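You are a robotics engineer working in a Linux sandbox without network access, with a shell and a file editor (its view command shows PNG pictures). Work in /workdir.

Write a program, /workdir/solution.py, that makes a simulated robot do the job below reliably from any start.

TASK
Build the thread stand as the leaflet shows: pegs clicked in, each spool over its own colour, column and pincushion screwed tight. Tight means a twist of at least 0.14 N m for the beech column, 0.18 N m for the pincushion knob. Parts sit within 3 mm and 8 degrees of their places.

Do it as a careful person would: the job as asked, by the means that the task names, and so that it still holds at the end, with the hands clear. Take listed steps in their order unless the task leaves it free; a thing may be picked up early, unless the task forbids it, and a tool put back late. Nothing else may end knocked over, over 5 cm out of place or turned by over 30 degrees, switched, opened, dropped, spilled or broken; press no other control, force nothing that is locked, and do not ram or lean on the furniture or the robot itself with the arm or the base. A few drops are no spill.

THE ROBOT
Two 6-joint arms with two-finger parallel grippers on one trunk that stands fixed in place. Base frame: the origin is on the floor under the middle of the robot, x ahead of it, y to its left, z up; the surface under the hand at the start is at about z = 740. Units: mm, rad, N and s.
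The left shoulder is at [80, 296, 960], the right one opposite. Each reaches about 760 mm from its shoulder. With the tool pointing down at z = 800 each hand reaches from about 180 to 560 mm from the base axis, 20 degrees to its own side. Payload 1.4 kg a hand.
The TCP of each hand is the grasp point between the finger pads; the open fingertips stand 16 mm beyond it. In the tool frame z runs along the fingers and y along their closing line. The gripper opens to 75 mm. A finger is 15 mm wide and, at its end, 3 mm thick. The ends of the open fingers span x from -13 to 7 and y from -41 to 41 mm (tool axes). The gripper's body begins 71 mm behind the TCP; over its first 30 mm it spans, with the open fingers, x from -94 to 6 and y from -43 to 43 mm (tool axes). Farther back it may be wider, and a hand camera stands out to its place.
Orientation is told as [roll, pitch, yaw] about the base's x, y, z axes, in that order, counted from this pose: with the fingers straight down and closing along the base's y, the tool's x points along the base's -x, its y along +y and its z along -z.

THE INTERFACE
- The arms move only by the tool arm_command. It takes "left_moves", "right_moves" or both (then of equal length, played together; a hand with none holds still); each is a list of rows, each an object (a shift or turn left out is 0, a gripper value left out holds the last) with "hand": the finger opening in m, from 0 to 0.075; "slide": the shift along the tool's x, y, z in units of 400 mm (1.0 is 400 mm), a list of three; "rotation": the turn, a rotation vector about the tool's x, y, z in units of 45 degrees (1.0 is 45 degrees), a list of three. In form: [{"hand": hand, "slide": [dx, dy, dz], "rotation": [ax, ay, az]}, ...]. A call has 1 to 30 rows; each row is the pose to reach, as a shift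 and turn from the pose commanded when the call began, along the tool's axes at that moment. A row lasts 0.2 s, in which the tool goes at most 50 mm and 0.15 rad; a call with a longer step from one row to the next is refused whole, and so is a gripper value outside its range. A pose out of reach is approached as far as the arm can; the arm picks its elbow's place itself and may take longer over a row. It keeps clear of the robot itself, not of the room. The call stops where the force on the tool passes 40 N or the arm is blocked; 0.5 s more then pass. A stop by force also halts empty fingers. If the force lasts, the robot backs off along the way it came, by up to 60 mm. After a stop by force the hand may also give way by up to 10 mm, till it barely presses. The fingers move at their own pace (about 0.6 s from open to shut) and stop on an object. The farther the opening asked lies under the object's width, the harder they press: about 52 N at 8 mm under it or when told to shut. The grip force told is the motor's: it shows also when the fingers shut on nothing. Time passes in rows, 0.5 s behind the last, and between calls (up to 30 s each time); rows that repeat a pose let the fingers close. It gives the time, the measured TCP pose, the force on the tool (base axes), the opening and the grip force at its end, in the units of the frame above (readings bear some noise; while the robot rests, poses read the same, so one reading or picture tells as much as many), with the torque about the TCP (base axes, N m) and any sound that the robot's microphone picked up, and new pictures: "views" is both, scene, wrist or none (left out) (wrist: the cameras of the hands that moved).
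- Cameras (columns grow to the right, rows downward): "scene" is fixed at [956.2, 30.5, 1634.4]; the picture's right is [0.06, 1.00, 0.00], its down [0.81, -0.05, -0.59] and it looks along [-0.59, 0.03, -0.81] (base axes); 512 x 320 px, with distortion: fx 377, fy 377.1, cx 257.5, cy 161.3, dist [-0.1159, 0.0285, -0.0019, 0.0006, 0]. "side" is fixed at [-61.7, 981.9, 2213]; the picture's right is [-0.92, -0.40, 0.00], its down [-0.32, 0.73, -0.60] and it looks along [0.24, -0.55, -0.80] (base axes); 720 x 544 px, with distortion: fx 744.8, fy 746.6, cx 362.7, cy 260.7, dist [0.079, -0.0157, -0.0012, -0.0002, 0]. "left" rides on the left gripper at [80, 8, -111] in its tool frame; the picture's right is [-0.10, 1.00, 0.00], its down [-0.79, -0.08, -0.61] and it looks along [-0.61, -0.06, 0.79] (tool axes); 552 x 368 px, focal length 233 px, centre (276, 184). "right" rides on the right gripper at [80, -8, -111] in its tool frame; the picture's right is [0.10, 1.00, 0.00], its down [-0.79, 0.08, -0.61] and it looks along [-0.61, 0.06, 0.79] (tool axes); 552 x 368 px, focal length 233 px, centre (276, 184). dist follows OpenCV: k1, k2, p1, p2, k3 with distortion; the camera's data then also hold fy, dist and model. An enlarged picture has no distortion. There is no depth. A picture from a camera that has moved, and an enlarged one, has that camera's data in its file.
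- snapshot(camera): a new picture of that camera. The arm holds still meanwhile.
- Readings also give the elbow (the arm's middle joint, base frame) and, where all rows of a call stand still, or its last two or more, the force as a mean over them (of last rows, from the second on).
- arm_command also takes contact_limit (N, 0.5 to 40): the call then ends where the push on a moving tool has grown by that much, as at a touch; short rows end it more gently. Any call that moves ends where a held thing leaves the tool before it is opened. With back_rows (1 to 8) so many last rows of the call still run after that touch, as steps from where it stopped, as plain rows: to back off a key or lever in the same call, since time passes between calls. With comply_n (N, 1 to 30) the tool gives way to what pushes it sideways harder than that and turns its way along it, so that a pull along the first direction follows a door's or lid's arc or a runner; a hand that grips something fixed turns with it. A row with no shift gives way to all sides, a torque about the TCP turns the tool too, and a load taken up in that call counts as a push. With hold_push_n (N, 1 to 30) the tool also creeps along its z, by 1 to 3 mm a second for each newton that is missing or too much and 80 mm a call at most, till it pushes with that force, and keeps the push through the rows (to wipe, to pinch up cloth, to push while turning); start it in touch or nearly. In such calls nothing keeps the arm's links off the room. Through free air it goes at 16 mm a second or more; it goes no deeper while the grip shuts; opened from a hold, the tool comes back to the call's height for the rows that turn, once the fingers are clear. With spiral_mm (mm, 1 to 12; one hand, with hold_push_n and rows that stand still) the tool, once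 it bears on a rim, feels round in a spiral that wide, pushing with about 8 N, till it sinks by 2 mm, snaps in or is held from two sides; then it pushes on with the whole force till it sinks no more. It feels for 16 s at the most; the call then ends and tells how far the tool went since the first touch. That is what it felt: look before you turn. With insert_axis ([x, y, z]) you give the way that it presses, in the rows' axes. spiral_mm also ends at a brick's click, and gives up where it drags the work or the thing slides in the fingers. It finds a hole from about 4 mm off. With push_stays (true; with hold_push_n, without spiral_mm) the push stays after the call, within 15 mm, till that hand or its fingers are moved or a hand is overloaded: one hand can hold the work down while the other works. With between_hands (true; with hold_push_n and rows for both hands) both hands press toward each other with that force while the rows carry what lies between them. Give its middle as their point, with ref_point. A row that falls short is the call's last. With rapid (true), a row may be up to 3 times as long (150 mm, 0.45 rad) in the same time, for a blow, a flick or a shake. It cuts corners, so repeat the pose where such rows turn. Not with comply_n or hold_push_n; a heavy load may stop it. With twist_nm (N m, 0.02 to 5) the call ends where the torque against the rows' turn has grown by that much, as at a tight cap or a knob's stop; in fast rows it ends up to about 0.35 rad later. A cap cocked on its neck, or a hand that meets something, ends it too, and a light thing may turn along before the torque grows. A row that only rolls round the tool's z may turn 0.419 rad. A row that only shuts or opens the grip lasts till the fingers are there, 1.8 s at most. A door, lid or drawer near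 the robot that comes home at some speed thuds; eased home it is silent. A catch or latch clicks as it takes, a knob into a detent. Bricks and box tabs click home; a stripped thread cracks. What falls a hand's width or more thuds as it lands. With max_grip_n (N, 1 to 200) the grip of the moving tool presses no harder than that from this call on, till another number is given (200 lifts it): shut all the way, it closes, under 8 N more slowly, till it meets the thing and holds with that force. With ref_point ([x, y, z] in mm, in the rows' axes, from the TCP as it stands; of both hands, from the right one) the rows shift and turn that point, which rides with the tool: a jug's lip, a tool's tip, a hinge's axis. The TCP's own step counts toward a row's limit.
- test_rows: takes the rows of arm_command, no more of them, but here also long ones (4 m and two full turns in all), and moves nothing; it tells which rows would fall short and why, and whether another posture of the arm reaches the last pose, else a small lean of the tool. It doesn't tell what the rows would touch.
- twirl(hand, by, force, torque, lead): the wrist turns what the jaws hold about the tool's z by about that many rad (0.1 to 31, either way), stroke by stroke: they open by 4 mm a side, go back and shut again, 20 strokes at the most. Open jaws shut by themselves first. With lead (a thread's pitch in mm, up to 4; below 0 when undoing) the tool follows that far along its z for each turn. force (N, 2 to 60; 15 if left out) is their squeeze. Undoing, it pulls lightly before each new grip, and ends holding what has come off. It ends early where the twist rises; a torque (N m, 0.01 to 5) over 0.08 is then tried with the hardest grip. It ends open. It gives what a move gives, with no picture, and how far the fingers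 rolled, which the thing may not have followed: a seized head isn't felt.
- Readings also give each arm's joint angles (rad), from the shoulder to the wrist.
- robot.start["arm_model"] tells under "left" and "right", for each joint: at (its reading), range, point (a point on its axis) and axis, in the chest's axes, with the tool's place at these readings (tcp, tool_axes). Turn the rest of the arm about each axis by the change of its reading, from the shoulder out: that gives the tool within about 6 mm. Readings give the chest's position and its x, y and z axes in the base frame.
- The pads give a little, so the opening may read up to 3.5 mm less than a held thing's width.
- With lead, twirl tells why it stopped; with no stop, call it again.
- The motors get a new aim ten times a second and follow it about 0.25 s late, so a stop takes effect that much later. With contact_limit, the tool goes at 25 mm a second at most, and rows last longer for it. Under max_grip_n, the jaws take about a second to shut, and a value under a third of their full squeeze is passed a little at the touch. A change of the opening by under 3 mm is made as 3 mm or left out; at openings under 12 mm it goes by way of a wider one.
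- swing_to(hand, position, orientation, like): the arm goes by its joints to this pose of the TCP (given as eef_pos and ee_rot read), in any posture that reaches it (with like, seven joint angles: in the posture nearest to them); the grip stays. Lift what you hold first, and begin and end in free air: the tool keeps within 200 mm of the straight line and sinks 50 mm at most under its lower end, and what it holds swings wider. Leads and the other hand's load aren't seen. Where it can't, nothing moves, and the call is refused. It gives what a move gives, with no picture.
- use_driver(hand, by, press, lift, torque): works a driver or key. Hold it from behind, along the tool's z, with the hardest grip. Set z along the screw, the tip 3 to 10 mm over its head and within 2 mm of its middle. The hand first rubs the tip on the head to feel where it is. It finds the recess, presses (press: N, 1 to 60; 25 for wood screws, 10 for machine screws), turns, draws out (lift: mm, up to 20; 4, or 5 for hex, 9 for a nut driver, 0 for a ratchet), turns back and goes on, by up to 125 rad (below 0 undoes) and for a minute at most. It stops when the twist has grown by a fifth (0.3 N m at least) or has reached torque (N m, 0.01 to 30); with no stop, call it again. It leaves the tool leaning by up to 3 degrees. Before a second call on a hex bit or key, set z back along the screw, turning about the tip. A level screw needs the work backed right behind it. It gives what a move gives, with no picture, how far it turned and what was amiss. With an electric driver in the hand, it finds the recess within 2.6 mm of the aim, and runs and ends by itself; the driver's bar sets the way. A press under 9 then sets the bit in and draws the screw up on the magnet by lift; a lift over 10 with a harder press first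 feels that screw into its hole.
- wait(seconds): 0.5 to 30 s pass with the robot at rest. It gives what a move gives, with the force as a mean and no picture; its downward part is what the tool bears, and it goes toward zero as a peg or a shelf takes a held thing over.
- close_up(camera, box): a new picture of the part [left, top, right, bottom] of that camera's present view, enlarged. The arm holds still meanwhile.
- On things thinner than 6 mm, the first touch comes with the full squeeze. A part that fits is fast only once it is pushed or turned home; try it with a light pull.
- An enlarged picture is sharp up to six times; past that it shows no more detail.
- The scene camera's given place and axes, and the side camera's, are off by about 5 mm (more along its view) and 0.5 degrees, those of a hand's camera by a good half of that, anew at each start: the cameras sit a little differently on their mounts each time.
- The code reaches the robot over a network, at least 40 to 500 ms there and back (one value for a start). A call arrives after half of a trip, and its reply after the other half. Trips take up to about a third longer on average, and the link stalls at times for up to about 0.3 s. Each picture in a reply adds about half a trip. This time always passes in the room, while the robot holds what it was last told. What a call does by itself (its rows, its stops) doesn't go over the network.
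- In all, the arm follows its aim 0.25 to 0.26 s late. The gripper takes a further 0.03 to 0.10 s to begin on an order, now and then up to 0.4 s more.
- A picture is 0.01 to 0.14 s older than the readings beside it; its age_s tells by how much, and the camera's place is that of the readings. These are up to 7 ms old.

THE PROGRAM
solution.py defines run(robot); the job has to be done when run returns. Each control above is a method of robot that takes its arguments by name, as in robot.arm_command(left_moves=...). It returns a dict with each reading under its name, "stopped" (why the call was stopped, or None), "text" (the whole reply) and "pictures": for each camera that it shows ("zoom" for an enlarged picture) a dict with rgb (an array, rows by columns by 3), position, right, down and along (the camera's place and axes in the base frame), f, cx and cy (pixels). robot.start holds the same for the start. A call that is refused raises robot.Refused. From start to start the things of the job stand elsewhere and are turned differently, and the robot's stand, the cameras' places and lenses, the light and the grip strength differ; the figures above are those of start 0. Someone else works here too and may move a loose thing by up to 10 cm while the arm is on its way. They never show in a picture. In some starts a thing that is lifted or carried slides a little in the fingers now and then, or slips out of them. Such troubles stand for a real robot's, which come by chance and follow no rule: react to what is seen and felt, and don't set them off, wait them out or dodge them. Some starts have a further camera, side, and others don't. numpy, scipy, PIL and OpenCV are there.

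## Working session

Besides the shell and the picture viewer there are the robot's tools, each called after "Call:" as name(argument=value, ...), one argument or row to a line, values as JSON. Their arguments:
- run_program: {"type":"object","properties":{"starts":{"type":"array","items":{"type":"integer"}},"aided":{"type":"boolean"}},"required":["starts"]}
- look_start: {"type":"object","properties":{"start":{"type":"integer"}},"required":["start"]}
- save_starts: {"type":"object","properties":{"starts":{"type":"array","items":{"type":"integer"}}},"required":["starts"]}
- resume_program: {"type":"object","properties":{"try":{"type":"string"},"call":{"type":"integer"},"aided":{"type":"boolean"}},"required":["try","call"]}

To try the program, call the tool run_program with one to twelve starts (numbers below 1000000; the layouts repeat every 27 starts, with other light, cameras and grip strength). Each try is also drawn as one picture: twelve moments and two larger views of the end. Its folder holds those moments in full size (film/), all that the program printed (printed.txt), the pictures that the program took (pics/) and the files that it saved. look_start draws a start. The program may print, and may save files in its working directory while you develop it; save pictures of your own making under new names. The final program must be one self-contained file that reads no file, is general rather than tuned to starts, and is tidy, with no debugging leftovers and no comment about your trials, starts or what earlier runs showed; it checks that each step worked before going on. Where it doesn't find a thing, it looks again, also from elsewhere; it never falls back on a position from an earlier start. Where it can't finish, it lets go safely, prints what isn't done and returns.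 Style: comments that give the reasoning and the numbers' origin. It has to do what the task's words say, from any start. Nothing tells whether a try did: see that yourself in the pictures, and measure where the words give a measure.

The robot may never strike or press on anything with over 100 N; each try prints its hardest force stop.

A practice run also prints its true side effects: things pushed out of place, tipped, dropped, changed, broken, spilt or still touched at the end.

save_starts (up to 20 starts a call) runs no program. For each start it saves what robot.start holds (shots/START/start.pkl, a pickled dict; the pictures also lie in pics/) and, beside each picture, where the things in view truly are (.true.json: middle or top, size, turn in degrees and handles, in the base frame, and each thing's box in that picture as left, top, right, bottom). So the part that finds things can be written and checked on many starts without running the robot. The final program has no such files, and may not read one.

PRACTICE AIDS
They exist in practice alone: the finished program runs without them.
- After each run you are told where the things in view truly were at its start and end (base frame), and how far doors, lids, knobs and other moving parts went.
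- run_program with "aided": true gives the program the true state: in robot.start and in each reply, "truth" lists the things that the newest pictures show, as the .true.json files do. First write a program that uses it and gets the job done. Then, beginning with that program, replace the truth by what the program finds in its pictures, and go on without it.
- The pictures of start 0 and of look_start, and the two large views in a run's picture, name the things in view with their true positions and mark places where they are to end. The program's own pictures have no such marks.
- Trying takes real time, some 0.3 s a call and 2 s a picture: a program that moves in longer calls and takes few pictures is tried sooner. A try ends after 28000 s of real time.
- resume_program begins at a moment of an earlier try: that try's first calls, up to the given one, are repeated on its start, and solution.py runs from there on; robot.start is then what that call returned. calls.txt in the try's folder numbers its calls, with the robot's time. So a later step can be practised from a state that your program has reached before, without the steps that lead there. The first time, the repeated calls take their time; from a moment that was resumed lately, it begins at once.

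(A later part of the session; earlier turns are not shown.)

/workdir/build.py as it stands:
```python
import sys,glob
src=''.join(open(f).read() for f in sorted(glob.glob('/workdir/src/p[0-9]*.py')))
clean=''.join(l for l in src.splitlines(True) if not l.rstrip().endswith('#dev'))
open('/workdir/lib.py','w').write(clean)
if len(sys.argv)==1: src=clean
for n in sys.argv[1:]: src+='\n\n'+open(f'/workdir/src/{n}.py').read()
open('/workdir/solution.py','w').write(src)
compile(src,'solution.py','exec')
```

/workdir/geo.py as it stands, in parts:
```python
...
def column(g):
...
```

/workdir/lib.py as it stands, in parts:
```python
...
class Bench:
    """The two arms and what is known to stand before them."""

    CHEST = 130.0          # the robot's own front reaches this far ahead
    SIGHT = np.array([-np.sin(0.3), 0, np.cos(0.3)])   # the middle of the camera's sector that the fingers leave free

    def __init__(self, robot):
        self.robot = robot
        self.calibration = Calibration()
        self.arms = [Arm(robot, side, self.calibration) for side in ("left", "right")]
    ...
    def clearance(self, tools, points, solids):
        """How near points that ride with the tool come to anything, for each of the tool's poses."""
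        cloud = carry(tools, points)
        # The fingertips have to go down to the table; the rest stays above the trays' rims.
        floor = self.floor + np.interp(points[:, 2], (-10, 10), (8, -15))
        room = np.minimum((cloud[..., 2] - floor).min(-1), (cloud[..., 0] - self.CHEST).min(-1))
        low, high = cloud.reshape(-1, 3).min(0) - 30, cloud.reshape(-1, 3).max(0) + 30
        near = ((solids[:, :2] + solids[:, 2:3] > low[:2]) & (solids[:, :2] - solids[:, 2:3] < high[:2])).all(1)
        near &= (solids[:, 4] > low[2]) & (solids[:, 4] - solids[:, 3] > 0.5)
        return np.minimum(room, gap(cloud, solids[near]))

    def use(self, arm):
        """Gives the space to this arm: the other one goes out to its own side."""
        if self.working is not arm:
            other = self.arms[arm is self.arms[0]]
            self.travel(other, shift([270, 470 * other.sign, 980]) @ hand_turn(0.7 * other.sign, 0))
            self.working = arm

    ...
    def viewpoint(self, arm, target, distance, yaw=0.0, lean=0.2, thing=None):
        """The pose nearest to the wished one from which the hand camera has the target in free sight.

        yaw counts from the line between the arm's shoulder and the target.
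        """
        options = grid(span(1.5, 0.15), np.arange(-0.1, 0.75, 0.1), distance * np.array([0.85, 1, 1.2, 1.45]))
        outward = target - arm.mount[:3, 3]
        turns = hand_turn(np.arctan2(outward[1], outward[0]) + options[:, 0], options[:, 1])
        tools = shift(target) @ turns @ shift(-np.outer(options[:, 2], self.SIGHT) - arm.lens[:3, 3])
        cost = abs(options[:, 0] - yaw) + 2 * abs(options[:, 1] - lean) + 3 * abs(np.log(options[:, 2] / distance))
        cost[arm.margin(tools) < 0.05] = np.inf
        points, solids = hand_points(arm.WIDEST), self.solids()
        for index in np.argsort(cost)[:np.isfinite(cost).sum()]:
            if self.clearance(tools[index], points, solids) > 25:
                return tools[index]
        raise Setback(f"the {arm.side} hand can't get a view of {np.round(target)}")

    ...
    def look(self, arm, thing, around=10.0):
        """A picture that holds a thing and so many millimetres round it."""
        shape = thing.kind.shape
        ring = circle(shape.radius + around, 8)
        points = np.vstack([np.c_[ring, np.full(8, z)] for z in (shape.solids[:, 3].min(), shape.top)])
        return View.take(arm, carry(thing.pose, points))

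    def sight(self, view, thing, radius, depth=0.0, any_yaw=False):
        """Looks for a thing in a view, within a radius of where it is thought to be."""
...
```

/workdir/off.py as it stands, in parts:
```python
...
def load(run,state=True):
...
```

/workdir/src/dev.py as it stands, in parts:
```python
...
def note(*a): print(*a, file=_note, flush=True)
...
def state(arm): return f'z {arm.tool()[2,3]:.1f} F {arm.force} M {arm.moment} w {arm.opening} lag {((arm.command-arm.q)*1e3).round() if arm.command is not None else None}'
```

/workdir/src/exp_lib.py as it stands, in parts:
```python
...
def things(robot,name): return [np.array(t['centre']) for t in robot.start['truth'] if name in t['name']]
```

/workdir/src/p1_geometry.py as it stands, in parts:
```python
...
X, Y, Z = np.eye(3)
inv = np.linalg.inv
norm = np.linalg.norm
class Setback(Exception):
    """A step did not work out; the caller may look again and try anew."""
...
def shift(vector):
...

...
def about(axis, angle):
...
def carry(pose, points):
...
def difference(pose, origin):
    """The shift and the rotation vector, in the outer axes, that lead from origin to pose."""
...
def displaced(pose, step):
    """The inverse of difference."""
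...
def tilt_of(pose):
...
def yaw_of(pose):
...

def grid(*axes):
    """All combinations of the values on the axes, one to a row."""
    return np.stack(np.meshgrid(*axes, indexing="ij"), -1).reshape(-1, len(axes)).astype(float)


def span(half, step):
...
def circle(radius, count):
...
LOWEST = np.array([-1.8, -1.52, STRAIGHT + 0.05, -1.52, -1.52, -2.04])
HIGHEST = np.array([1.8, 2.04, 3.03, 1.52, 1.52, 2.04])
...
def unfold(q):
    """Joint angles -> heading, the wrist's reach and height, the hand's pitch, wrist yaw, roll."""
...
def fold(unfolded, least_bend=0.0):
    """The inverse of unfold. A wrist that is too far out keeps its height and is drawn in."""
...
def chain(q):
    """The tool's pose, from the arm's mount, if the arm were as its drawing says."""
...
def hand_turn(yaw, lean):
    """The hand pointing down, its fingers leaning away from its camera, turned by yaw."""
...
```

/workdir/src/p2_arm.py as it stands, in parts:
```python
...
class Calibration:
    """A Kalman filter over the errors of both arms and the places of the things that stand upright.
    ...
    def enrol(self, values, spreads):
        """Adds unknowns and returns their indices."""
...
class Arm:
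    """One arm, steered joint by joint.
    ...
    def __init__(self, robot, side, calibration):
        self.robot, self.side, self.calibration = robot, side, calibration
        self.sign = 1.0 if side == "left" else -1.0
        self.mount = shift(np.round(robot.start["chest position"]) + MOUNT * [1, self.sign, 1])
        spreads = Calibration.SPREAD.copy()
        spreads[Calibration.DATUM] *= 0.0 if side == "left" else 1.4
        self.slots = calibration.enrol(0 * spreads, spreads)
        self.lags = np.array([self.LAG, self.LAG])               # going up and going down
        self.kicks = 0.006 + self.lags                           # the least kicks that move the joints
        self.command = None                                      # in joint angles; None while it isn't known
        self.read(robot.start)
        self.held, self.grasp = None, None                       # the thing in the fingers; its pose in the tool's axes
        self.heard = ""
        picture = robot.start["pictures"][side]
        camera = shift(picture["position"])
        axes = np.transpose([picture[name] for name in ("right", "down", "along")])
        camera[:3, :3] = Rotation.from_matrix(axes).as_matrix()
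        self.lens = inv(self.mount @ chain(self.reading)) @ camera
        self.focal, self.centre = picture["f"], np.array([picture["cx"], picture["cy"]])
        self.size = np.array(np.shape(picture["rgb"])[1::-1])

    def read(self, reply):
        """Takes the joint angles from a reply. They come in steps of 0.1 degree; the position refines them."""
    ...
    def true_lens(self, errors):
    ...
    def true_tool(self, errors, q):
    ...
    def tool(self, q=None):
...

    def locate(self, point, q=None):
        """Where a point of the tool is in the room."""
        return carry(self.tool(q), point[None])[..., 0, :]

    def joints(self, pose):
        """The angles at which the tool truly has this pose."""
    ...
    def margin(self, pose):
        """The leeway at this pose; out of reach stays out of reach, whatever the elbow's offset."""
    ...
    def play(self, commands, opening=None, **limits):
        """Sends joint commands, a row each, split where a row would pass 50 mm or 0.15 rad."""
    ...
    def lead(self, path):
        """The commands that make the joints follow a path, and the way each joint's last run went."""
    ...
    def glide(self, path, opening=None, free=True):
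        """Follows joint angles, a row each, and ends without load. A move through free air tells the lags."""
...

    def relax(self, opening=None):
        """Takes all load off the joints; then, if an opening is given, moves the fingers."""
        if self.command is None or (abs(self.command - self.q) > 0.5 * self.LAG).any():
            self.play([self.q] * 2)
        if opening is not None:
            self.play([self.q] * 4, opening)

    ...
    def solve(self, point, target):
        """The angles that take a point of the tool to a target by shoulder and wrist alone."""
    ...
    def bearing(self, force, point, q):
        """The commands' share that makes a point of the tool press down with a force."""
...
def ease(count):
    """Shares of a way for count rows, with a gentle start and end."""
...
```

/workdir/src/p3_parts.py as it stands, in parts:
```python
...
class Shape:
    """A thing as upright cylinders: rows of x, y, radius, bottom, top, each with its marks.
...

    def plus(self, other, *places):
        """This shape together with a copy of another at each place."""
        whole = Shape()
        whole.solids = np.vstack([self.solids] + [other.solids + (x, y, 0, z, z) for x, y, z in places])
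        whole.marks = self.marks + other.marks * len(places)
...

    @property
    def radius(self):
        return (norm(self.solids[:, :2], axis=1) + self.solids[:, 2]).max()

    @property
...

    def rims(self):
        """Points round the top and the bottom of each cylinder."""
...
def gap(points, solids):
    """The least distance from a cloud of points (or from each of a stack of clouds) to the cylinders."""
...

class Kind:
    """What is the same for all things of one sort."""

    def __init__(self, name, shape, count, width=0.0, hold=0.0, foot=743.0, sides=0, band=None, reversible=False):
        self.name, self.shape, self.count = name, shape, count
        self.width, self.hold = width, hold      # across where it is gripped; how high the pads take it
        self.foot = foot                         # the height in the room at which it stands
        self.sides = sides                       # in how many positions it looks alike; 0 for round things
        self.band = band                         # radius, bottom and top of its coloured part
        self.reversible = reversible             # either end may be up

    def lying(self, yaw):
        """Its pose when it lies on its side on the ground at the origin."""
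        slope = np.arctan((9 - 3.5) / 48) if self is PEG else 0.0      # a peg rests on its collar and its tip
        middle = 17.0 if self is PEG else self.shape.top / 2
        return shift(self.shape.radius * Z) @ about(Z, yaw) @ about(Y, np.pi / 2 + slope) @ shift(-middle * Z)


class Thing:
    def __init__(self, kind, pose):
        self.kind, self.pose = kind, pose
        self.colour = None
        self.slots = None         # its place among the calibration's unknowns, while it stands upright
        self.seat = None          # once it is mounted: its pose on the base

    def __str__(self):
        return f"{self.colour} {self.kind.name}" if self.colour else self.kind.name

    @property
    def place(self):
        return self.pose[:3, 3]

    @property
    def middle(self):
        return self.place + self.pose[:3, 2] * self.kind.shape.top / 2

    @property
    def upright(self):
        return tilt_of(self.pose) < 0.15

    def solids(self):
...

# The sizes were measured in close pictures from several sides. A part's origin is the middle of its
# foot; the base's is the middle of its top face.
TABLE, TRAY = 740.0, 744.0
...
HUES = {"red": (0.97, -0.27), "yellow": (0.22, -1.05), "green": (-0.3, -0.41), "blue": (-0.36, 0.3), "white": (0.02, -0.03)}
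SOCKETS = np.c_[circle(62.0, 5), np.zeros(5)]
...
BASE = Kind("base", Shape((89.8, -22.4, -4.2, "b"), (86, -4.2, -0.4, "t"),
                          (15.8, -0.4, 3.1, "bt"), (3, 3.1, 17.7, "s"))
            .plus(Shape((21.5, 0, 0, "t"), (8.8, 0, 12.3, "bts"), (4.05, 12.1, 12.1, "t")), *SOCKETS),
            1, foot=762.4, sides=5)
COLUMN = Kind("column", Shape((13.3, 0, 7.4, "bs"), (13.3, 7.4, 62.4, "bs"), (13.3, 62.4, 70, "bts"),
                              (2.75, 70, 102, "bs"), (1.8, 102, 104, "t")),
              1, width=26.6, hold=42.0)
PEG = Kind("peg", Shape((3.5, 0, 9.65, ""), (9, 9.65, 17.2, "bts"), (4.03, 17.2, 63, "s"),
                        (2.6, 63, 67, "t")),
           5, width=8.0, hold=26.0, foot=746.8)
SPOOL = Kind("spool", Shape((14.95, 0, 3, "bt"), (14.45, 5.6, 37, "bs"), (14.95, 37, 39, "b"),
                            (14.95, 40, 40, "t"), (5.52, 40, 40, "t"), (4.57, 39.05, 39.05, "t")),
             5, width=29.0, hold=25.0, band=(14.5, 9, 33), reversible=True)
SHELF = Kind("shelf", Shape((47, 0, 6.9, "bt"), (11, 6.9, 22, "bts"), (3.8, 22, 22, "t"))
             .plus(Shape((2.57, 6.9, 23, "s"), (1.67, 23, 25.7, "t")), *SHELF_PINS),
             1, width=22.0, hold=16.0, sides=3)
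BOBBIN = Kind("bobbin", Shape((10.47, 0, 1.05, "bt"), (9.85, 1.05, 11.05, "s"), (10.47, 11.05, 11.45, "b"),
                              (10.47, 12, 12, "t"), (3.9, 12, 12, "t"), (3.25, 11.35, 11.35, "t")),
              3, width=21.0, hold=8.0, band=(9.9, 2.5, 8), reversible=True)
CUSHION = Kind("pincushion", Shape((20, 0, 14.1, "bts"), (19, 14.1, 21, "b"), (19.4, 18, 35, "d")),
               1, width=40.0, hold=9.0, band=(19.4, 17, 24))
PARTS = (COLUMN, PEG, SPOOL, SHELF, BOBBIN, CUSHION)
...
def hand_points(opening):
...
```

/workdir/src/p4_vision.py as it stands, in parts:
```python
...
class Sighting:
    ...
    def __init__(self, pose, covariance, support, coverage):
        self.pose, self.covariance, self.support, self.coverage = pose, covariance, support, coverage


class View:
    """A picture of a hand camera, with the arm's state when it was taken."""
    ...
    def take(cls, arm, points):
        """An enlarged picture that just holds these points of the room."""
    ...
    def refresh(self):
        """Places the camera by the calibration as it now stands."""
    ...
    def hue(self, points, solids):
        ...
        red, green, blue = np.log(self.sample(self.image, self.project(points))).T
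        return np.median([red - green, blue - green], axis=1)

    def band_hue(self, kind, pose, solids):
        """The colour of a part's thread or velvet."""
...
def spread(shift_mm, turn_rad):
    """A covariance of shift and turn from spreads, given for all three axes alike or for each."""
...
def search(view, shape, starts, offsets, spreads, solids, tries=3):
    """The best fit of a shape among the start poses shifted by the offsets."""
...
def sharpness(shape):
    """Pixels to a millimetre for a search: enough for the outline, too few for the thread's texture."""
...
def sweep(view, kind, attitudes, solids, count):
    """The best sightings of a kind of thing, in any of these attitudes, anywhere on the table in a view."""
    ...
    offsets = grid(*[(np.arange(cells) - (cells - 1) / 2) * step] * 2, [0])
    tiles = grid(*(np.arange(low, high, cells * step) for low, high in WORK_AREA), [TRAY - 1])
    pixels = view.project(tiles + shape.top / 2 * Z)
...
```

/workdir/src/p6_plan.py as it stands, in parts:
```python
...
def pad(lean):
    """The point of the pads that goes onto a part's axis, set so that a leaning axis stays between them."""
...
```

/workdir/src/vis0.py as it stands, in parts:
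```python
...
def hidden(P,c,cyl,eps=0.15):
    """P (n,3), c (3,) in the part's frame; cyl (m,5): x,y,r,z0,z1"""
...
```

```bash
cd /workdir && python3 - <<'EOF'
p='/workdir/src/p3_parts.py'; s=open(p).read()
old=s[s.index('class Kind:'):s.index('# The sizes were measured')]
s=s.replace(old,'''class Kind:
    """What is the same for all things of one sort."""

    def __init__(self, name, shape, count, width=0.0, hold=0.0, lead=0.0, drop=0.0, twist=0.0,
                 foot=743.0, sides=0, band=None, reversible=False):
        self.name, self.shape, self.count = name, shape, count
        self.width, self.hold = width, hold      # across where it is gripped; how high the pads take it
        self.lead, self.drop = lead, drop        # how high over its seat it meets its pin, and is let go
        self.twist = twist                       # what counts as tight, if it is screwed on
        self.foot = foot                         # the height in the room at which it stands
        self.sides = sides                       # in how many positions it looks alike; 0 for round things
        self.band = band                         # radius, bottom and top of its coloured part
        self.reversible = reversible             # either end may be up

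    def attitudes(self, tilts):
        """Its poses on the ground at the origin, tilted by these angles towards all sides."""
        spins = about(Z, np.arange(0, 2 * np.pi / self.sides, 0.5) if self.sides else np.zeros(1))
        poses = []
        for tilt in tilts:
            ways = np.arange(0, 2 * np.pi if tilt else 0.1, np.pi / (6 if self.shape.top < 30 else 12))
            if self.reversible and tilt == np.pi / 2:
                ways = ways[ways < np.pi - 0.01]
            if self is PEG and tilt == np.pi / 2:
                tilt += np.arctan((9 - 3.5) / 48)            # a peg lies on its collar and its tip
            pose = about(Y, tilt) @ shift(-self.shape.top / 2 * Z)
            pose[2, 3] -= carry(pose, self.shape.rims())[:, 2].min()
            poses.extend((about(Z, ways)[:, None] @ pose @ spins).reshape(-1, 4, 4))
        return np.array(poses)


class Thing:
    """A thing stands by itself or rides on a host: an arm, or the part that it is mounted on."""

    def __init__(self, kind, pose, colour=None):
        self.kind, self.colour = kind, colour
        self.host, self.own = None, pose          # own is the pose in the host's axes
        self.slots = None                         # its place among the calibration's unknowns

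    def __str__(self):
        return f"{self.colour} {self.kind.name}" if self.colour else self.kind.name

    @property
    def pose(self):
        return self.own if self.host is None else self.host.pose @ self.own

    @pose.setter
    def pose(self, pose):
        self.own = pose if self.host is None else inv(self.host.pose) @ pose

    def attach(self, host):
        pose, self.host, self.slots = self.pose, host, None
        self.pose = pose

    @property
    def mounted(self):
        return isinstance(self.host, Thing)

    @property
    def place(self):
        return self.pose[:3, 3]

    @property
    def middle(self):
        return carry(self.pose, self.kind.shape.top / 2 * Z[None])[0]

    @property
    def upright(self):
        return tilt_of(self.pose) < 0.1

    def solids(self):
        """Its cylinders in the room; a thing that lies is covered by a row of upright ones."""
        solids, pose, bulge = self.kind.shape.solids, self.pose, 0
        if not self.upright:
            solids = np.array([(x, y, radius, z, z) for x, y, radius, bottom, top in solids
                               for z in np.linspace(bottom, top, int((top - bottom) / max(radius, 4)) + 2)])
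            bulge = solids[:, 2] * np.sin(tilt_of(pose))
        low, high = (carry(pose, solids[:, [0, 1, column]]) for column in (3, 4))
        return np.c_[low[:, :2], solids[:, 2], low[:, 2] - bulge, high[:, 2] + bulge]


''')
s=s.replace('1, width=26.6, hold=42.0)','1, width=26.6, hold=42.0, lead=14.6, drop=4.5, twist=0.14)')
s=s.replace('5, width=8.0, hold=26.0, foot=746.8)','5, width=8.0, hold=26.0, lead=9.7, foot=746.8)')
s=s.replace('hold=25.0, band','hold=25.0, lead=49.8, drop=4.0, band')
s=s.replace('1, width=22.0, hold=16.0, sides=3)','1, width=22.0, hold=17.0, lead=34.0, drop=2.0, sides=3)')
s=s.replace('hold=8.0, band','hold=8.0, lead=18.8, drop=4.0, band')
s=s.replace('1, width=40.0, hold=9.0, band','1, width=40.0, hold=10.0, lead=12.0, drop=4.0, twist=0.18, band')
s=s.replace('''    @property
    def radius(self):''','''    def behind(self, solids):
        """This shape together with cylinders that only hide it."""
        whole = Shape()
        whole.solids, whole.marks = np.vstack([self.solids, solids]), self.marks + [""] * len(solids)
        return whole

    @property
    def radius(self):''')
open(p,'w').write(s)

p='/workdir/src/p2_arm.py'; s=open(p).read()
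s=s.replace('''        self.held, self.grasp = None, None                       # the thing in the fingers; its pose in the tool's axes
''','''        self.held = None                                         # the thing in the fingers
        self.cast = np.zeros(2)                                  # the camera's colour cast
''')
s=s.replace('''    def locate(self''','''    pose = property(tool)

    def locate(self''')
s=s.replace('''    def relax(self''','''    def bear_along(self, path, force, point):
        """Follows joint angles while a point of the tool presses down, and stays under that load."""
        commands, _ = self.lead(path)
        commands += [self.bearing(force, point, q) for q in (self.q, *path)]
        self.play([*commands, commands[-1]])

    def relax(self''')
open(p,'w').write(s)

p='/workdir/src/p1_geometry.py'; s=open(p).read()
s=s.replace('''def grid(*axes)''','''def unspun(pose):
    """The pose with the same axis whose y is level, as for a round thing that has toppled along its x."""
    return shift(pose[:3, 3]) @ about(Z, np.arctan2(pose[1, 2], pose[0, 2])) @ about(Y, tilt_of(pose))


def grid(*axes)''')
open(p,'w').write(s)
p='/workdir/src/p4_vision.py'; s=open(p).read()
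s=s.replace('''        self.pose, self.covariance, self.support, self.coverage = pose, covariance, support, coverage
''','''        self.pose, self.covariance, self.support, self.coverage = pose, covariance, support, coverage
        self.quality = support * min(1.0, coverage / 0.85)
''')
s=s.replace("return np.median([red - green, blue - green], axis=1)","return np.median([red - green, blue - green], axis=1) - self.arm.cast")
s=s.replace("[TRAY - 1])","[kind.foot if tilt_of(attitudes[0]) < 0.1 else TRAY - 1])")
open(p,'w').write(s)
EOF
cat > src/p5_bench.py <<'EOF'


# ---------------------------------------------------------------------------------------- the work place

class Bench:
    """The two arms and what is known to stand before them."""

    CHEST = 130.0          # the robot's own front reaches this far ahead
    SIGHT = np.array([-np.sin(0.3), 0, np.cos(0.3)])   # the middle of the camera's sector that the fingers leave free
    # The share of a model's edges that a picture has to bear out. Things that are there reach 0.45 to 0.8.
    CREDIBLE = 0.4

    def __init__(self, robot):
        self.calibration = Calibration()
        self.arms = [Arm(robot, side, self.calibration) for side in ("left", "right")]
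        self.base = Thing(BASE, shift([430, 0, BASE.foot]))      # until it is found: in the middle of the arms' reach
        self.things = [self.base]
        self.discs = None                                        # the colours under the sockets
        self.working = None
        # The hands travel above this: at first above the tallest part, the column.
        self.floor = TRAY + COLUMN.shape.top

    def solids(self, *without):
        return np.vstack([np.zeros((0, 5))] + [thing.solids() for thing in self.things if thing not in without])

    def loose(self, kind):
        return [thing for thing in self.things if thing.kind is kind and thing.host is None]

    # ---- moving about

    def clearance(self, tools, points, solids, floor=TRAY):
        """How near points that ride with the tool come to anything, for each of the tool's poses."""
        cloud = carry(tools, points)
        # The fingertips have to go down to the table; the rest stays above the trays' rims.
        floor = floor + np.interp(points[:, 2], (-10, 10), (8, -15))
        room = np.minimum((cloud[..., 2] - floor).min(-1), (cloud[..., 0] - self.CHEST).min(-1))
        low, high = cloud.reshape(-1, 3).min(0) - 30, cloud.reshape(-1, 3).max(0) + 30
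        near = ((solids[:, :2] + solids[:, 2:3] > low[:2]) & (solids[:, :2] - solids[:, 2:3] < high[:2])).all(1)
        near &= (solids[:, 4] > low[2]) & (solids[:, 4] > solids[:, 3])
        return np.minimum(room, gap(cloud, solids[near]))

    @staticmethod
    def bulk(arm, opening):
        """Points all over a hand and what it holds, in the tool's axes."""
        points = hand_points(opening)
        return np.vstack([points, carry(arm.held.own, arm.held.kind.shape.rims())]) if arm.held else points

    def park(self, arm):
        self.travel(arm, shift([270, 470 * arm.sign, 980]) @ hand_turn(0.7 * arm.sign, 0))

    def use(self, arm):
        """Gives the space to this arm: the other one goes out to its own side."""
        if self.working is not arm:
            self.park(self.arms[arm is self.arms[0]])
            self.working = arm

    def travel(self, arm, pose, opening=None):
        """Takes the tool up, across and down to a pose, high enough to pass everything by 25 mm."""
        points, solids = self.bulk(arm, max(arm.opening, opening or 0)), self.solids(arm.held)
        ends = unfold(np.array([arm.q, arm.joints(pose)]))
        heights = np.array([arm.tool()[2, 3], pose[2, 3]])
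        ways = []
        for rise in (0, 15, 30, 50, 75, 100, 135, 170):
            tops = ends + np.outer(heights.max() + rise - heights, np.eye(6)[2])
            way = np.vstack([np.linspace(ends[0], tops[0], 8), np.linspace(*tops, 24), np.linspace(tops[1], ends[1], 8)])
            way = np.clip(fold(way, least_bend=0.15), LOWEST + 0.05, HIGHEST - 0.05)
            ways.append((self.clearance(arm.tool(way[8:-8]), points, solids, self.floor).min(), way))
            if ways[-1][0] >= 25:
                break
        way = max(ways, key=lambda one: one[0])[1]
        steps = difference(chain(way[1:]), chain(way[:-1]))
        length = np.r_[0, np.cumsum(np.maximum(norm(steps[:, :3], axis=1), 320 * norm(steps[:, 3:], axis=1)) + 1e-6)]
        marks = length[-1] * ease(int(length[-1] / 26) + 4)
        arm.glide(np.array([np.interp(marks, length, angles) for angles in way.T]).T, opening)

    def viewpoint(self, arm, target, distance, yaw=0.0, lean=0.2):
        """The pose nearest to the wished one from which the hand camera has the target in free sight.

        yaw counts from the line between the arm's shoulder and the target.
        """
        options = grid(span(1.5, 0.15), np.arange(-0.1, 0.75, 0.1), distance * np.array([0.85, 1, 1.2, 1.45]))
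        outward = target - arm.mount[:3, 3]
        turns = hand_turn(np.arctan2(outward[1], outward[0]) + options[:, 0], options[:, 1])
        tools = shift(target) @ turns @ shift(-np.outer(options[:, 2], self.SIGHT) - arm.lens[:3, 3])
        cost = abs(options[:, 0] - yaw) + 2 * abs(options[:, 1] - lean) + 3 * abs(np.log(options[:, 2] / distance))
        cost[arm.margin(tools) < 0.05] = np.inf
        points, solids = self.bulk(arm, arm.WIDEST), self.solids(arm.held)
        for index in np.argsort(cost)[:np.isfinite(cost).sum()]:
            if self.clearance(tools[index], points, solids, self.floor) > 25:
                return tools[index]
        raise Setback(f"the {arm.side} hand can't get a view of {np.round(target)}")

    def face(self, arm, target, distance, yaw=0.0, lean=0.2):
        """Takes a hand's camera to where it sees a target."""
        self.use(arm)
        self.travel(arm, self.viewpoint(arm, target, distance, yaw, lean), None if arm.held else arm.WIDEST)

    def nearest_arm(self, place):
        return min(self.arms, key=lambda arm: norm(place - arm.mount[:3, 3]) - 60 * (arm is self.working))

    # ---- looking at a thing

    def look(self, arm, thing, around):
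        """A picture that holds a thing and so many millimetres round it."""
        shape = thing.kind.shape
        ring = circle(shape.radius + around, 8)
        ends = (shape.solids[:, 3].min() - (0 if thing.upright else around), shape.top + (0 if thing.upright else around))
        return View.take(arm, carry(thing.pose, np.vstack([np.c_[ring, np.full(8, z)] for z in ends])))

    def credible(self, view, kind, sighting):
        """Whether a sighting is good enough to act on. Bobbins and pincushion also have to be pink or red."""
        if sighting.support < self.CREDIBLE or sighting.coverage < (0.08 if kind is BASE else 0.25):
            return False
        return kind not in (BOBBIN, CUSHION) or reddish(view.band_hue(kind, sighting.pose, None))

    def sight_base(self, view, radius, yaws=(0.0,), depth=0.0):
        """Looks for the base in a view, behind what has been mounted on it."""
        mounted = [thing for thing in self.things if thing.mounted]
        to_base = inv(self.base.pose)
        shape = BASE.shape.behind(np.vstack([np.zeros((0, 5))] + [Thing(part.kind, to_base @ part.pose).solids() for part in mounted]))
        step = 2.5 / sharpness(shape)
        return search(view, shape, self.base.pose @ about(Z, np.array(yaws)),
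                      grid(span(radius, step), span(radius, step), span(depth, 4 * step)),
                      spread((20, 20, 5 + depth), (0.06, 0.06, 0.2)), self.solids(self.base, *mounted))

    def spot_base(self, arm, radius=10.0):
        """Measures the base from where the hand is. Returns False if it isn't where it was."""
        view = self.look(arm, self.base, radius)
        sighting = self.sight_base(view, radius, span(radius / 90, 0.16))
        seen(view, "base", self.base, sighting)  #dev
        return self.credible(view, BASE, sighting) and self.learn(view, self.base, sighting)

    def spot(self, arm, thing, radius):
        """Measures a loose part from where the hand is. Returns False if it isn't where it was."""
        view, shape = self.look(arm, thing, radius + 4), thing.kind.shape
        step = 2.5 / sharpness(shape)
        spreads = spread((20, 20, 5), (0.03, 0.03, 0.2) if thing.upright else 0.15)
        starts = thing.pose @ about(Z, span(0.3, 0.15) if thing.kind.sides else np.zeros(1))
        sighting = search(view, shape, starts, grid(span(radius, step), span(radius, step), [0]), spreads, self.solids(thing))
        seen(view, "spot", thing, sighting)  #dev
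        return self.credible(view, thing.kind, sighting) and self.learn(view, thing, sighting)

    def inspect(self, arm, part, high):
        """Fits a mounted part, which can only lie on its pin's axis, to within high mm of its height."""
        view, shape = self.look(arm, part, 4 + high / 2), part.kind.shape
        yaws = np.arange(0, 2 * np.pi / part.kind.sides, 0.1) if part.kind.sides else np.zeros(1)
        sighting = search(view, shape, part.pose @ about(Z, yaws - yaws.mean()), grid([0], [0], span(high, 1.0)),
                          spread((0.7, 0.7, 0.7 + high), (0.01, 0.01, 0.2)), self.solids(part))
        seen(view, "inspect", part, sighting)  #dev
        return sighting if sighting.support > self.CREDIBLE - 0.05 and sighting.coverage > 0.15 else None

    def gauge(self, arm):
        """Measures how the part sits in the fingers: first as it did, then as if it had slid or swung."""
        part, shape = arm.held, arm.held.kind.shape
        for slide, swing in ((4, 0), (14, 0.6)):
            view = self.look(arm, part, slide + 3)
            axes = np.kron(np.eye(2), view.tool[:3, :3])
            pivot = shift(pad(0))
            starts = view.tool @ pivot @ about(Y, span(swing, 0.1)) @ inv(pivot) @ part.own
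            spreads = axes @ spread((slide / 2, 2, slide / 2), (0.02, 0.05, 0.02)) @ axes.T
            if part.kind.sides:
                spreads += spread(0.0, (0, 0, 0.1))
            offsets = grid(span(slide + 1, 1.25), span(2.5, 1.25), span(slide, 4)) @ axes[:3, :3].T
            sighting = search(view, shape, starts, offsets, spreads, None)
            seen(view, "held", part, sighting)  #dev
            if sighting.support > self.CREDIBLE:
                part.own = inv(view.tool) @ sighting.pose
                return
        raise Setback(f"the {part} doesn't show in the fingers")

    def learn(self, view, thing, sighting):
        """Takes a thing's pose from a sighting; one that stands upright also corrects the calibration."""
        if tilt_of(sighting.pose) > 0.1 and thing is not self.base:
            thing.pose, thing.slots = sighting.pose if thing.kind.sides else unspun(sighting.pose), None
            return True
        arm, calibration = view.arm, self.calibration
        relative = inv(view.camera) @ sighting.pose
        # The distance comes from the size in the picture, and the models' radii are good to about 0.1 mm.
        ray = sighting.pose[:3, 3] - view.eye
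        noise = 4 * sighting.covariance + spread(0.0, 0.3 / thing.kind.shape.radius)
        noise[:3, :3] += np.outer(ray, ray) * (0.12 / thing.kind.shape.radius + 0.001) ** 2

        def misfit(unknowns):
            errors, place = unknowns[:, :-4], unknowns[:, -4:]
            pose = arm.true_tool(errors, view.q) @ arm.true_lens(errors) @ relative
            return difference(pose, shift(place[:, :3]) @ about(Z, place[:, 3]))

        def update():
            return calibration.update(np.r_[arm.slots, thing.slots], misfit, noise + calibration.UNEXPLAINED)

        if thing.slots is None or not update():
            note("      new slots", thing, thing.slots is None)  #dev
            # A new thing, or one that has been moved: only its height is known. Loose parts stand on
            # the table or a tray, 4 mm apart.
            thing.slots = calibration.enrol([*sighting.pose[:2, 3], thing.kind.foot, yaw_of(sighting.pose)],
                                            [100, 100, 0.3 if thing.kind in (BASE, PEG) else 4, 1])
            if not update():
                note("      REJECTED", thing)  #dev
                thing.slots = None
                if thing is self.base:
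                    return False
        for other in self.things:
            if other.slots is not None:
                other.pose = shift(calibration.state[other.slots[:3]]) @ about(Z, calibration.state[other.slots[3]])
        # The next move starts from this very posture, so this sighting counts for more than the filter's
        # mean. The filter only lends it the height and the knowledge that the thing stands level.
        view.refresh()
        pose = view.camera @ relative
        if thing.slots is not None:
            level = shift([*pose[:2, 3], thing.place[2]]) @ about(Z, yaw_of(pose))
            doubt = np.diag([1.0 + calibration.covariance[thing.slots[2], thing.slots[2]], 0.003 ** 2, 0.003 ** 2])
            pose = displaced(pose, noise[:, 2:5] @ np.linalg.solve(noise[2:5, 2:5] + doubt, difference(level, pose)[2:5]))
        thing.pose = shift(pose[:3, 3]) @ about(Z, yaw_of(pose))
        return True


def reddish(hue):
    """Wood, trays and steel lie below 0 in the sum of both hues, whatever the light; pink thread above 0.25."""
    return hue is None or hue.sum() > 0.13
EOF
cat > src/p6_find.py <<'EOF'


# ---------------------------------------------------------------------------------------- finding things

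def disc_hues(bench, view, pose):
    """The colours round the five sockets of a base at this pose; None where one is hidden."""
    solids = Thing(BASE, pose).solids()
    ring = np.c_[circle(18.5, 24), np.zeros(24)]
    return [view.hue(carry(pose, ring + socket), np.vstack([solids, bench.solids(bench.base)])) for socket in SOCKETS]


def find_base(bench, arm):
    """Searches the base round where it was. It looks alike from five sides, but for its colours."""
    base, last = bench.base, bench.base.place
    for aside, yaw in ((0, 0), (0, 0.8), (200, 0), (-200, 0), (0, -0.8)):
        base.pose = shift(last + aside * Y - base.place) @ base.pose
        bench.face(arm, base.place, 400, yaw, 0.3)
        view = bench.look(arm, base, 150)
        sighting = bench.sight_base(view, 150, span(np.pi / 5, 0.16), depth=14)
        seen(view, "find", base, sighting)  #dev
        hues = disc_hues(bench, view, sighting.pose)
        shown = [index for index, hue in enumerate(hues) if hue is not None]
        if not bench.credible(view, BASE, sighting) or len(shown) < (2 if bench.discs else 5):
            continue
        if bench.discs is None:
            distances = norm(np.array(hues)[:, None] - np.array(list(HUES.values())), axis=2)
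            bench.discs = [list(HUES)[index] for index in linear_sum_assignment(distances ** 2)[1]]
        fifths = np.argmin([sum(norm(hues[index] - HUES[bench.discs[index - fifths]]) for index in shown)
                            for fifths in range(5)])
        sighting.pose = sighting.pose @ about(Z, fifths * 2 * np.pi / 5)
        if bench.learn(view, base, sighting):
            return
    base.pose = shift(last - base.place) @ base.pose
    raise Setback("the base can't be found")


def calibrate(bench, arm):
    """Shows an arm's camera the base from four very different postures, which brings out the arm's errors."""
    find_base(bench, arm)
    for distance, yaw, lean in ((290, -1.1, 0), (290, 1.1, 0), (300, 0, 0.55)):
        bench.face(arm, bench.base.place, distance, yaw, lean)
        if not bench.spot_base(arm, 30):
            find_base(bench, arm)
    hues = disc_hues(bench, bench.look(arm, bench.base, 0), bench.base.pose)
    # Yellow is left out: how much blue it shows depends on the exposure.
    casts = [hue - HUES[name] for hue, name in zip(hues, bench.discs) if hue is not None and name != "yellow"]
    arm.cast = arm.cast + np.median(casts or [(0, 0)], axis=0)


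def overview(bench, arm, x, y, yaw=0.0):
    """A picture of the table 150 mm round a place."""
    target = np.array([x, y, TRAY])
    bench.face(arm, target, 360, yaw, 0.25)
    view = View.take(arm, np.c_[circle(150, 8), np.zeros(8)] + target)
    seen(view, "survey")  #dev
    return view


def overviews(bench, arm, yaw=0.0):
    """Overlapping pictures of all that an arm can reach on its half of the table."""
    for x, y in ((320, 90), (320, 310), (380, 500), (570, 470), (590, 270), (590, 70)):
        try:
            yield overview(bench, arm, x, y * arm.sign, yaw)
        except Setback as setback:
            print(setback)


def candidates(bench, views, kinds, tilts):
    """What may be loose parts of these kinds in the views, the likeliest first."""
    found, solids = [], bench.solids()
    for view in views:
        view.refresh()
        for kind in kinds:
            for sighting in sweep(view, kind, kind.attitudes(tilts), solids, kind.count + 2):
                hue = view.band_hue(kind, sighting.pose, solids) if kind.band else None
                if sighting.quality > 0.3 and (kind is SPOOL or reddish(hue)):
                    found.append((sighting.quality, Thing(kind, sighting.pose, colour_of(kind, hue))))
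    return [thing for _, thing in sorted(found, key=lambda one: -one[0])]


def colour_of(kind, hue):
    return min(HUES, key=lambda name: norm(hue - HUES[name])) if kind is SPOOL and hue is not None else None


def welcome(bench, thing):
    """Whether a part that has been sighted is one of those still missing, in a place that is free."""
    alike = [other for other in bench.things if other.kind is thing.kind and other.colour == thing.colour]
    missing = len(alike) < (bool(thing.colour) if thing.kind is SPOOL else thing.kind.count)
    axis = carry(thing.pose, np.outer((0.2, 0.5, 0.8), thing.kind.shape.top * Z))
    return missing and gap(axis, bench.solids()) > min(0.7 * thing.kind.shape.radius, 0.4 * thing.kind.width)


def survey(bench):
    """Calibrates both arms and notes all parts that stand upright. Each is looked at closely before it is taken."""
    views = []
    for arm in bench.arms[::-1]:
        calibrate(bench, arm)
        views.extend(overviews(bench, arm))
    for thing in candidates(bench, views, PARTS, [0.0]):
        thing.pose = shift(thing.place) @ about(Z, yaw_of(thing.pose))
        if welcome(bench, thing):
            bench.things.append(thing)
            note("found", thing, thing.place, truth_of(bench, thing))  #dev
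    bench.floor = TRAY + 30                      # above the trays' rims and whatever may lie about


def confirm(bench, thing):
    """Takes a close look at a likely part, in whatever way it may stand, lean or lie."""
    kind, arm = thing.kind, bench.nearest_arm(thing.place)
    for yaw, lean in ((0.0, 0.1), (0.9, 0.4)):
        middle = thing.middle
        bench.face(arm, middle, 220 + kind.shape.top / 2, yaw, lean)
        view = View.take(arm, middle + (max(kind.shape.radius, kind.shape.top / 2) + 16) * grid(*[(-1, 1)] * 3))
        starts = shift([*middle[:2], TRAY - 1]) @ kind.attitudes([0.0, 0.4, 0.8, np.pi / 2])
        sighting = search(view, kind.shape, [thing.pose, *starts], grid(span(12, 1.5), span(12, 1.5), [0]),
                          spread((10, 10, 6), 0.2), bench.solids(), tries=8)
        seen(view, "confirm", thing, sighting)  #dev
        if sighting.support > bench.CREDIBLE + 0.05 and bench.credible(view, kind, sighting):
            thing.colour = colour_of(kind, view.band_hue(kind, sighting.pose, bench.solids()) if kind.band else None)
            return bench.learn(view, thing, sighting)
    return False


def hunt(bench, kind, colour, near=None):
    """Searches for a missing part: round a place if one is given, then everywhere, then from other sides."""
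    def rounds():
        if near is not None:
            for yaw in (0.0, 1.0):
                yield [overview(bench, bench.nearest_arm(near), *near[:2], yaw)]
        for yaw in (0.0, 0.9):
            for arm in sorted(bench.arms, key=lambda arm: arm is not bench.working):
                yield list(overviews(bench, arm, yaw))

    for views in rounds():
        tried = []
        for thing in candidates(bench, views, [kind], [0.0, np.pi / 2] + [0.6] * (kind is BOBBIN)):
            if len(tried) < 3 and welcome(bench, thing) and all(norm(thing.middle - place) > 15 for place in tried):
                tried.append(thing.middle)
                if confirm(bench, thing) and welcome(bench, thing):
                    bench.things.append(thing)
                    note("hunted", thing, thing.place, np.degrees(tilt_of(thing.pose)), truth_of(bench, thing))  #dev
                    if thing.colour == colour:
                        return
    raise Setback(f"no {Thing(kind, None, colour)} can be found")
EOF
git mv -k src/p6_plan.py src/p7_plan.py 2>/dev/null || mv src/p6_plan.py src/p7_plan.py; ls src/p*
```

```text
src/p1_geometry.py
src/p2_arm.py
src/p3_parts.py
src/p4_vision.py
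src/p5_bench.py
src/p6_find.py
src/p7_plan.py
```

```bash
cd /workdir && wc -l src/p*.py && python3 build.py && python3 -c "
import lib
print([ (k.name,k.lead,k.drop,k.hold,len(k.attitudes([0.0])),len(k.attitudes([lib.np.pi/2]))) for k in lib.PARTS])" && cat src/p7_plan.py | head -30
```

```text
  164 src/p1_geometry.py
  293 src/p2_arm.py
  260 src/p3_parts.py
  220 src/p4_vision.py
  219 src/p5_bench.py
  144 src/p6_find.py
   59 src/p7_plan.py
 1359 total
[('column', 14.6, 4.5, 42.0, 1, 24), ('peg', 9.7, 0.0, 26.0, 1, 24), ('spool', 49.8, 4.0, 25.0, 1, 12), ('shelf', 34.0, 2.0, 17.0, 5, 60), ('bobbin', 18.8, 4.0, 8.0, 1, 6), ('pincushion', 12.0, 4.0, 10.0, 1, 24)]


# ---------------------------------------------------------------------------------------- choosing grips

YAWS = np.radians(np.arange(0, 360, 10))
LEANS = np.radians(np.arange(-60, 61, 5))
PICK_PLAY, RELEASE_PLAY = 18.0, 10.0      # the fingers open this much wider than the part


def pad(lean):
    """The point of the pads that goes onto a part's axis, set so that a leaning axis stays between them."""
    return np.array([0.5 + 4 * np.sin(lean), 0.0, 11.0])


def grips(kind, lean):
    """The tool's poses round a part, in the part's axes."""
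    return shift(kind.hold * Z) @ hand_turn(YAWS, lean) @ shift(-pad(lean))


def rate(bench, arm, tools, opening, solids, watch):
    """The cost of working at each of these poses; infinite where the arm can't or the hand doesn't fit."""
    cost = np.full(len(tools), np.inf)
    margin = arm.margin(tools)
    able = margin > 0
    if able.any():
        tools, q = tools[able], arm.joints(tools[able])
        room = bench.clearance(tools, hand_points(opening), solids)
        eyes = (tools @ arm.lens)[:, :3, 3]
        hidden = np.array([blocked(watch, eye, solids).mean() for eye in eyes])
        cost[able] = (np.where(room > 2, 4 * np.maximum(1 - room / 14, 0) ** 2, np.inf) + 2 * hidden
```

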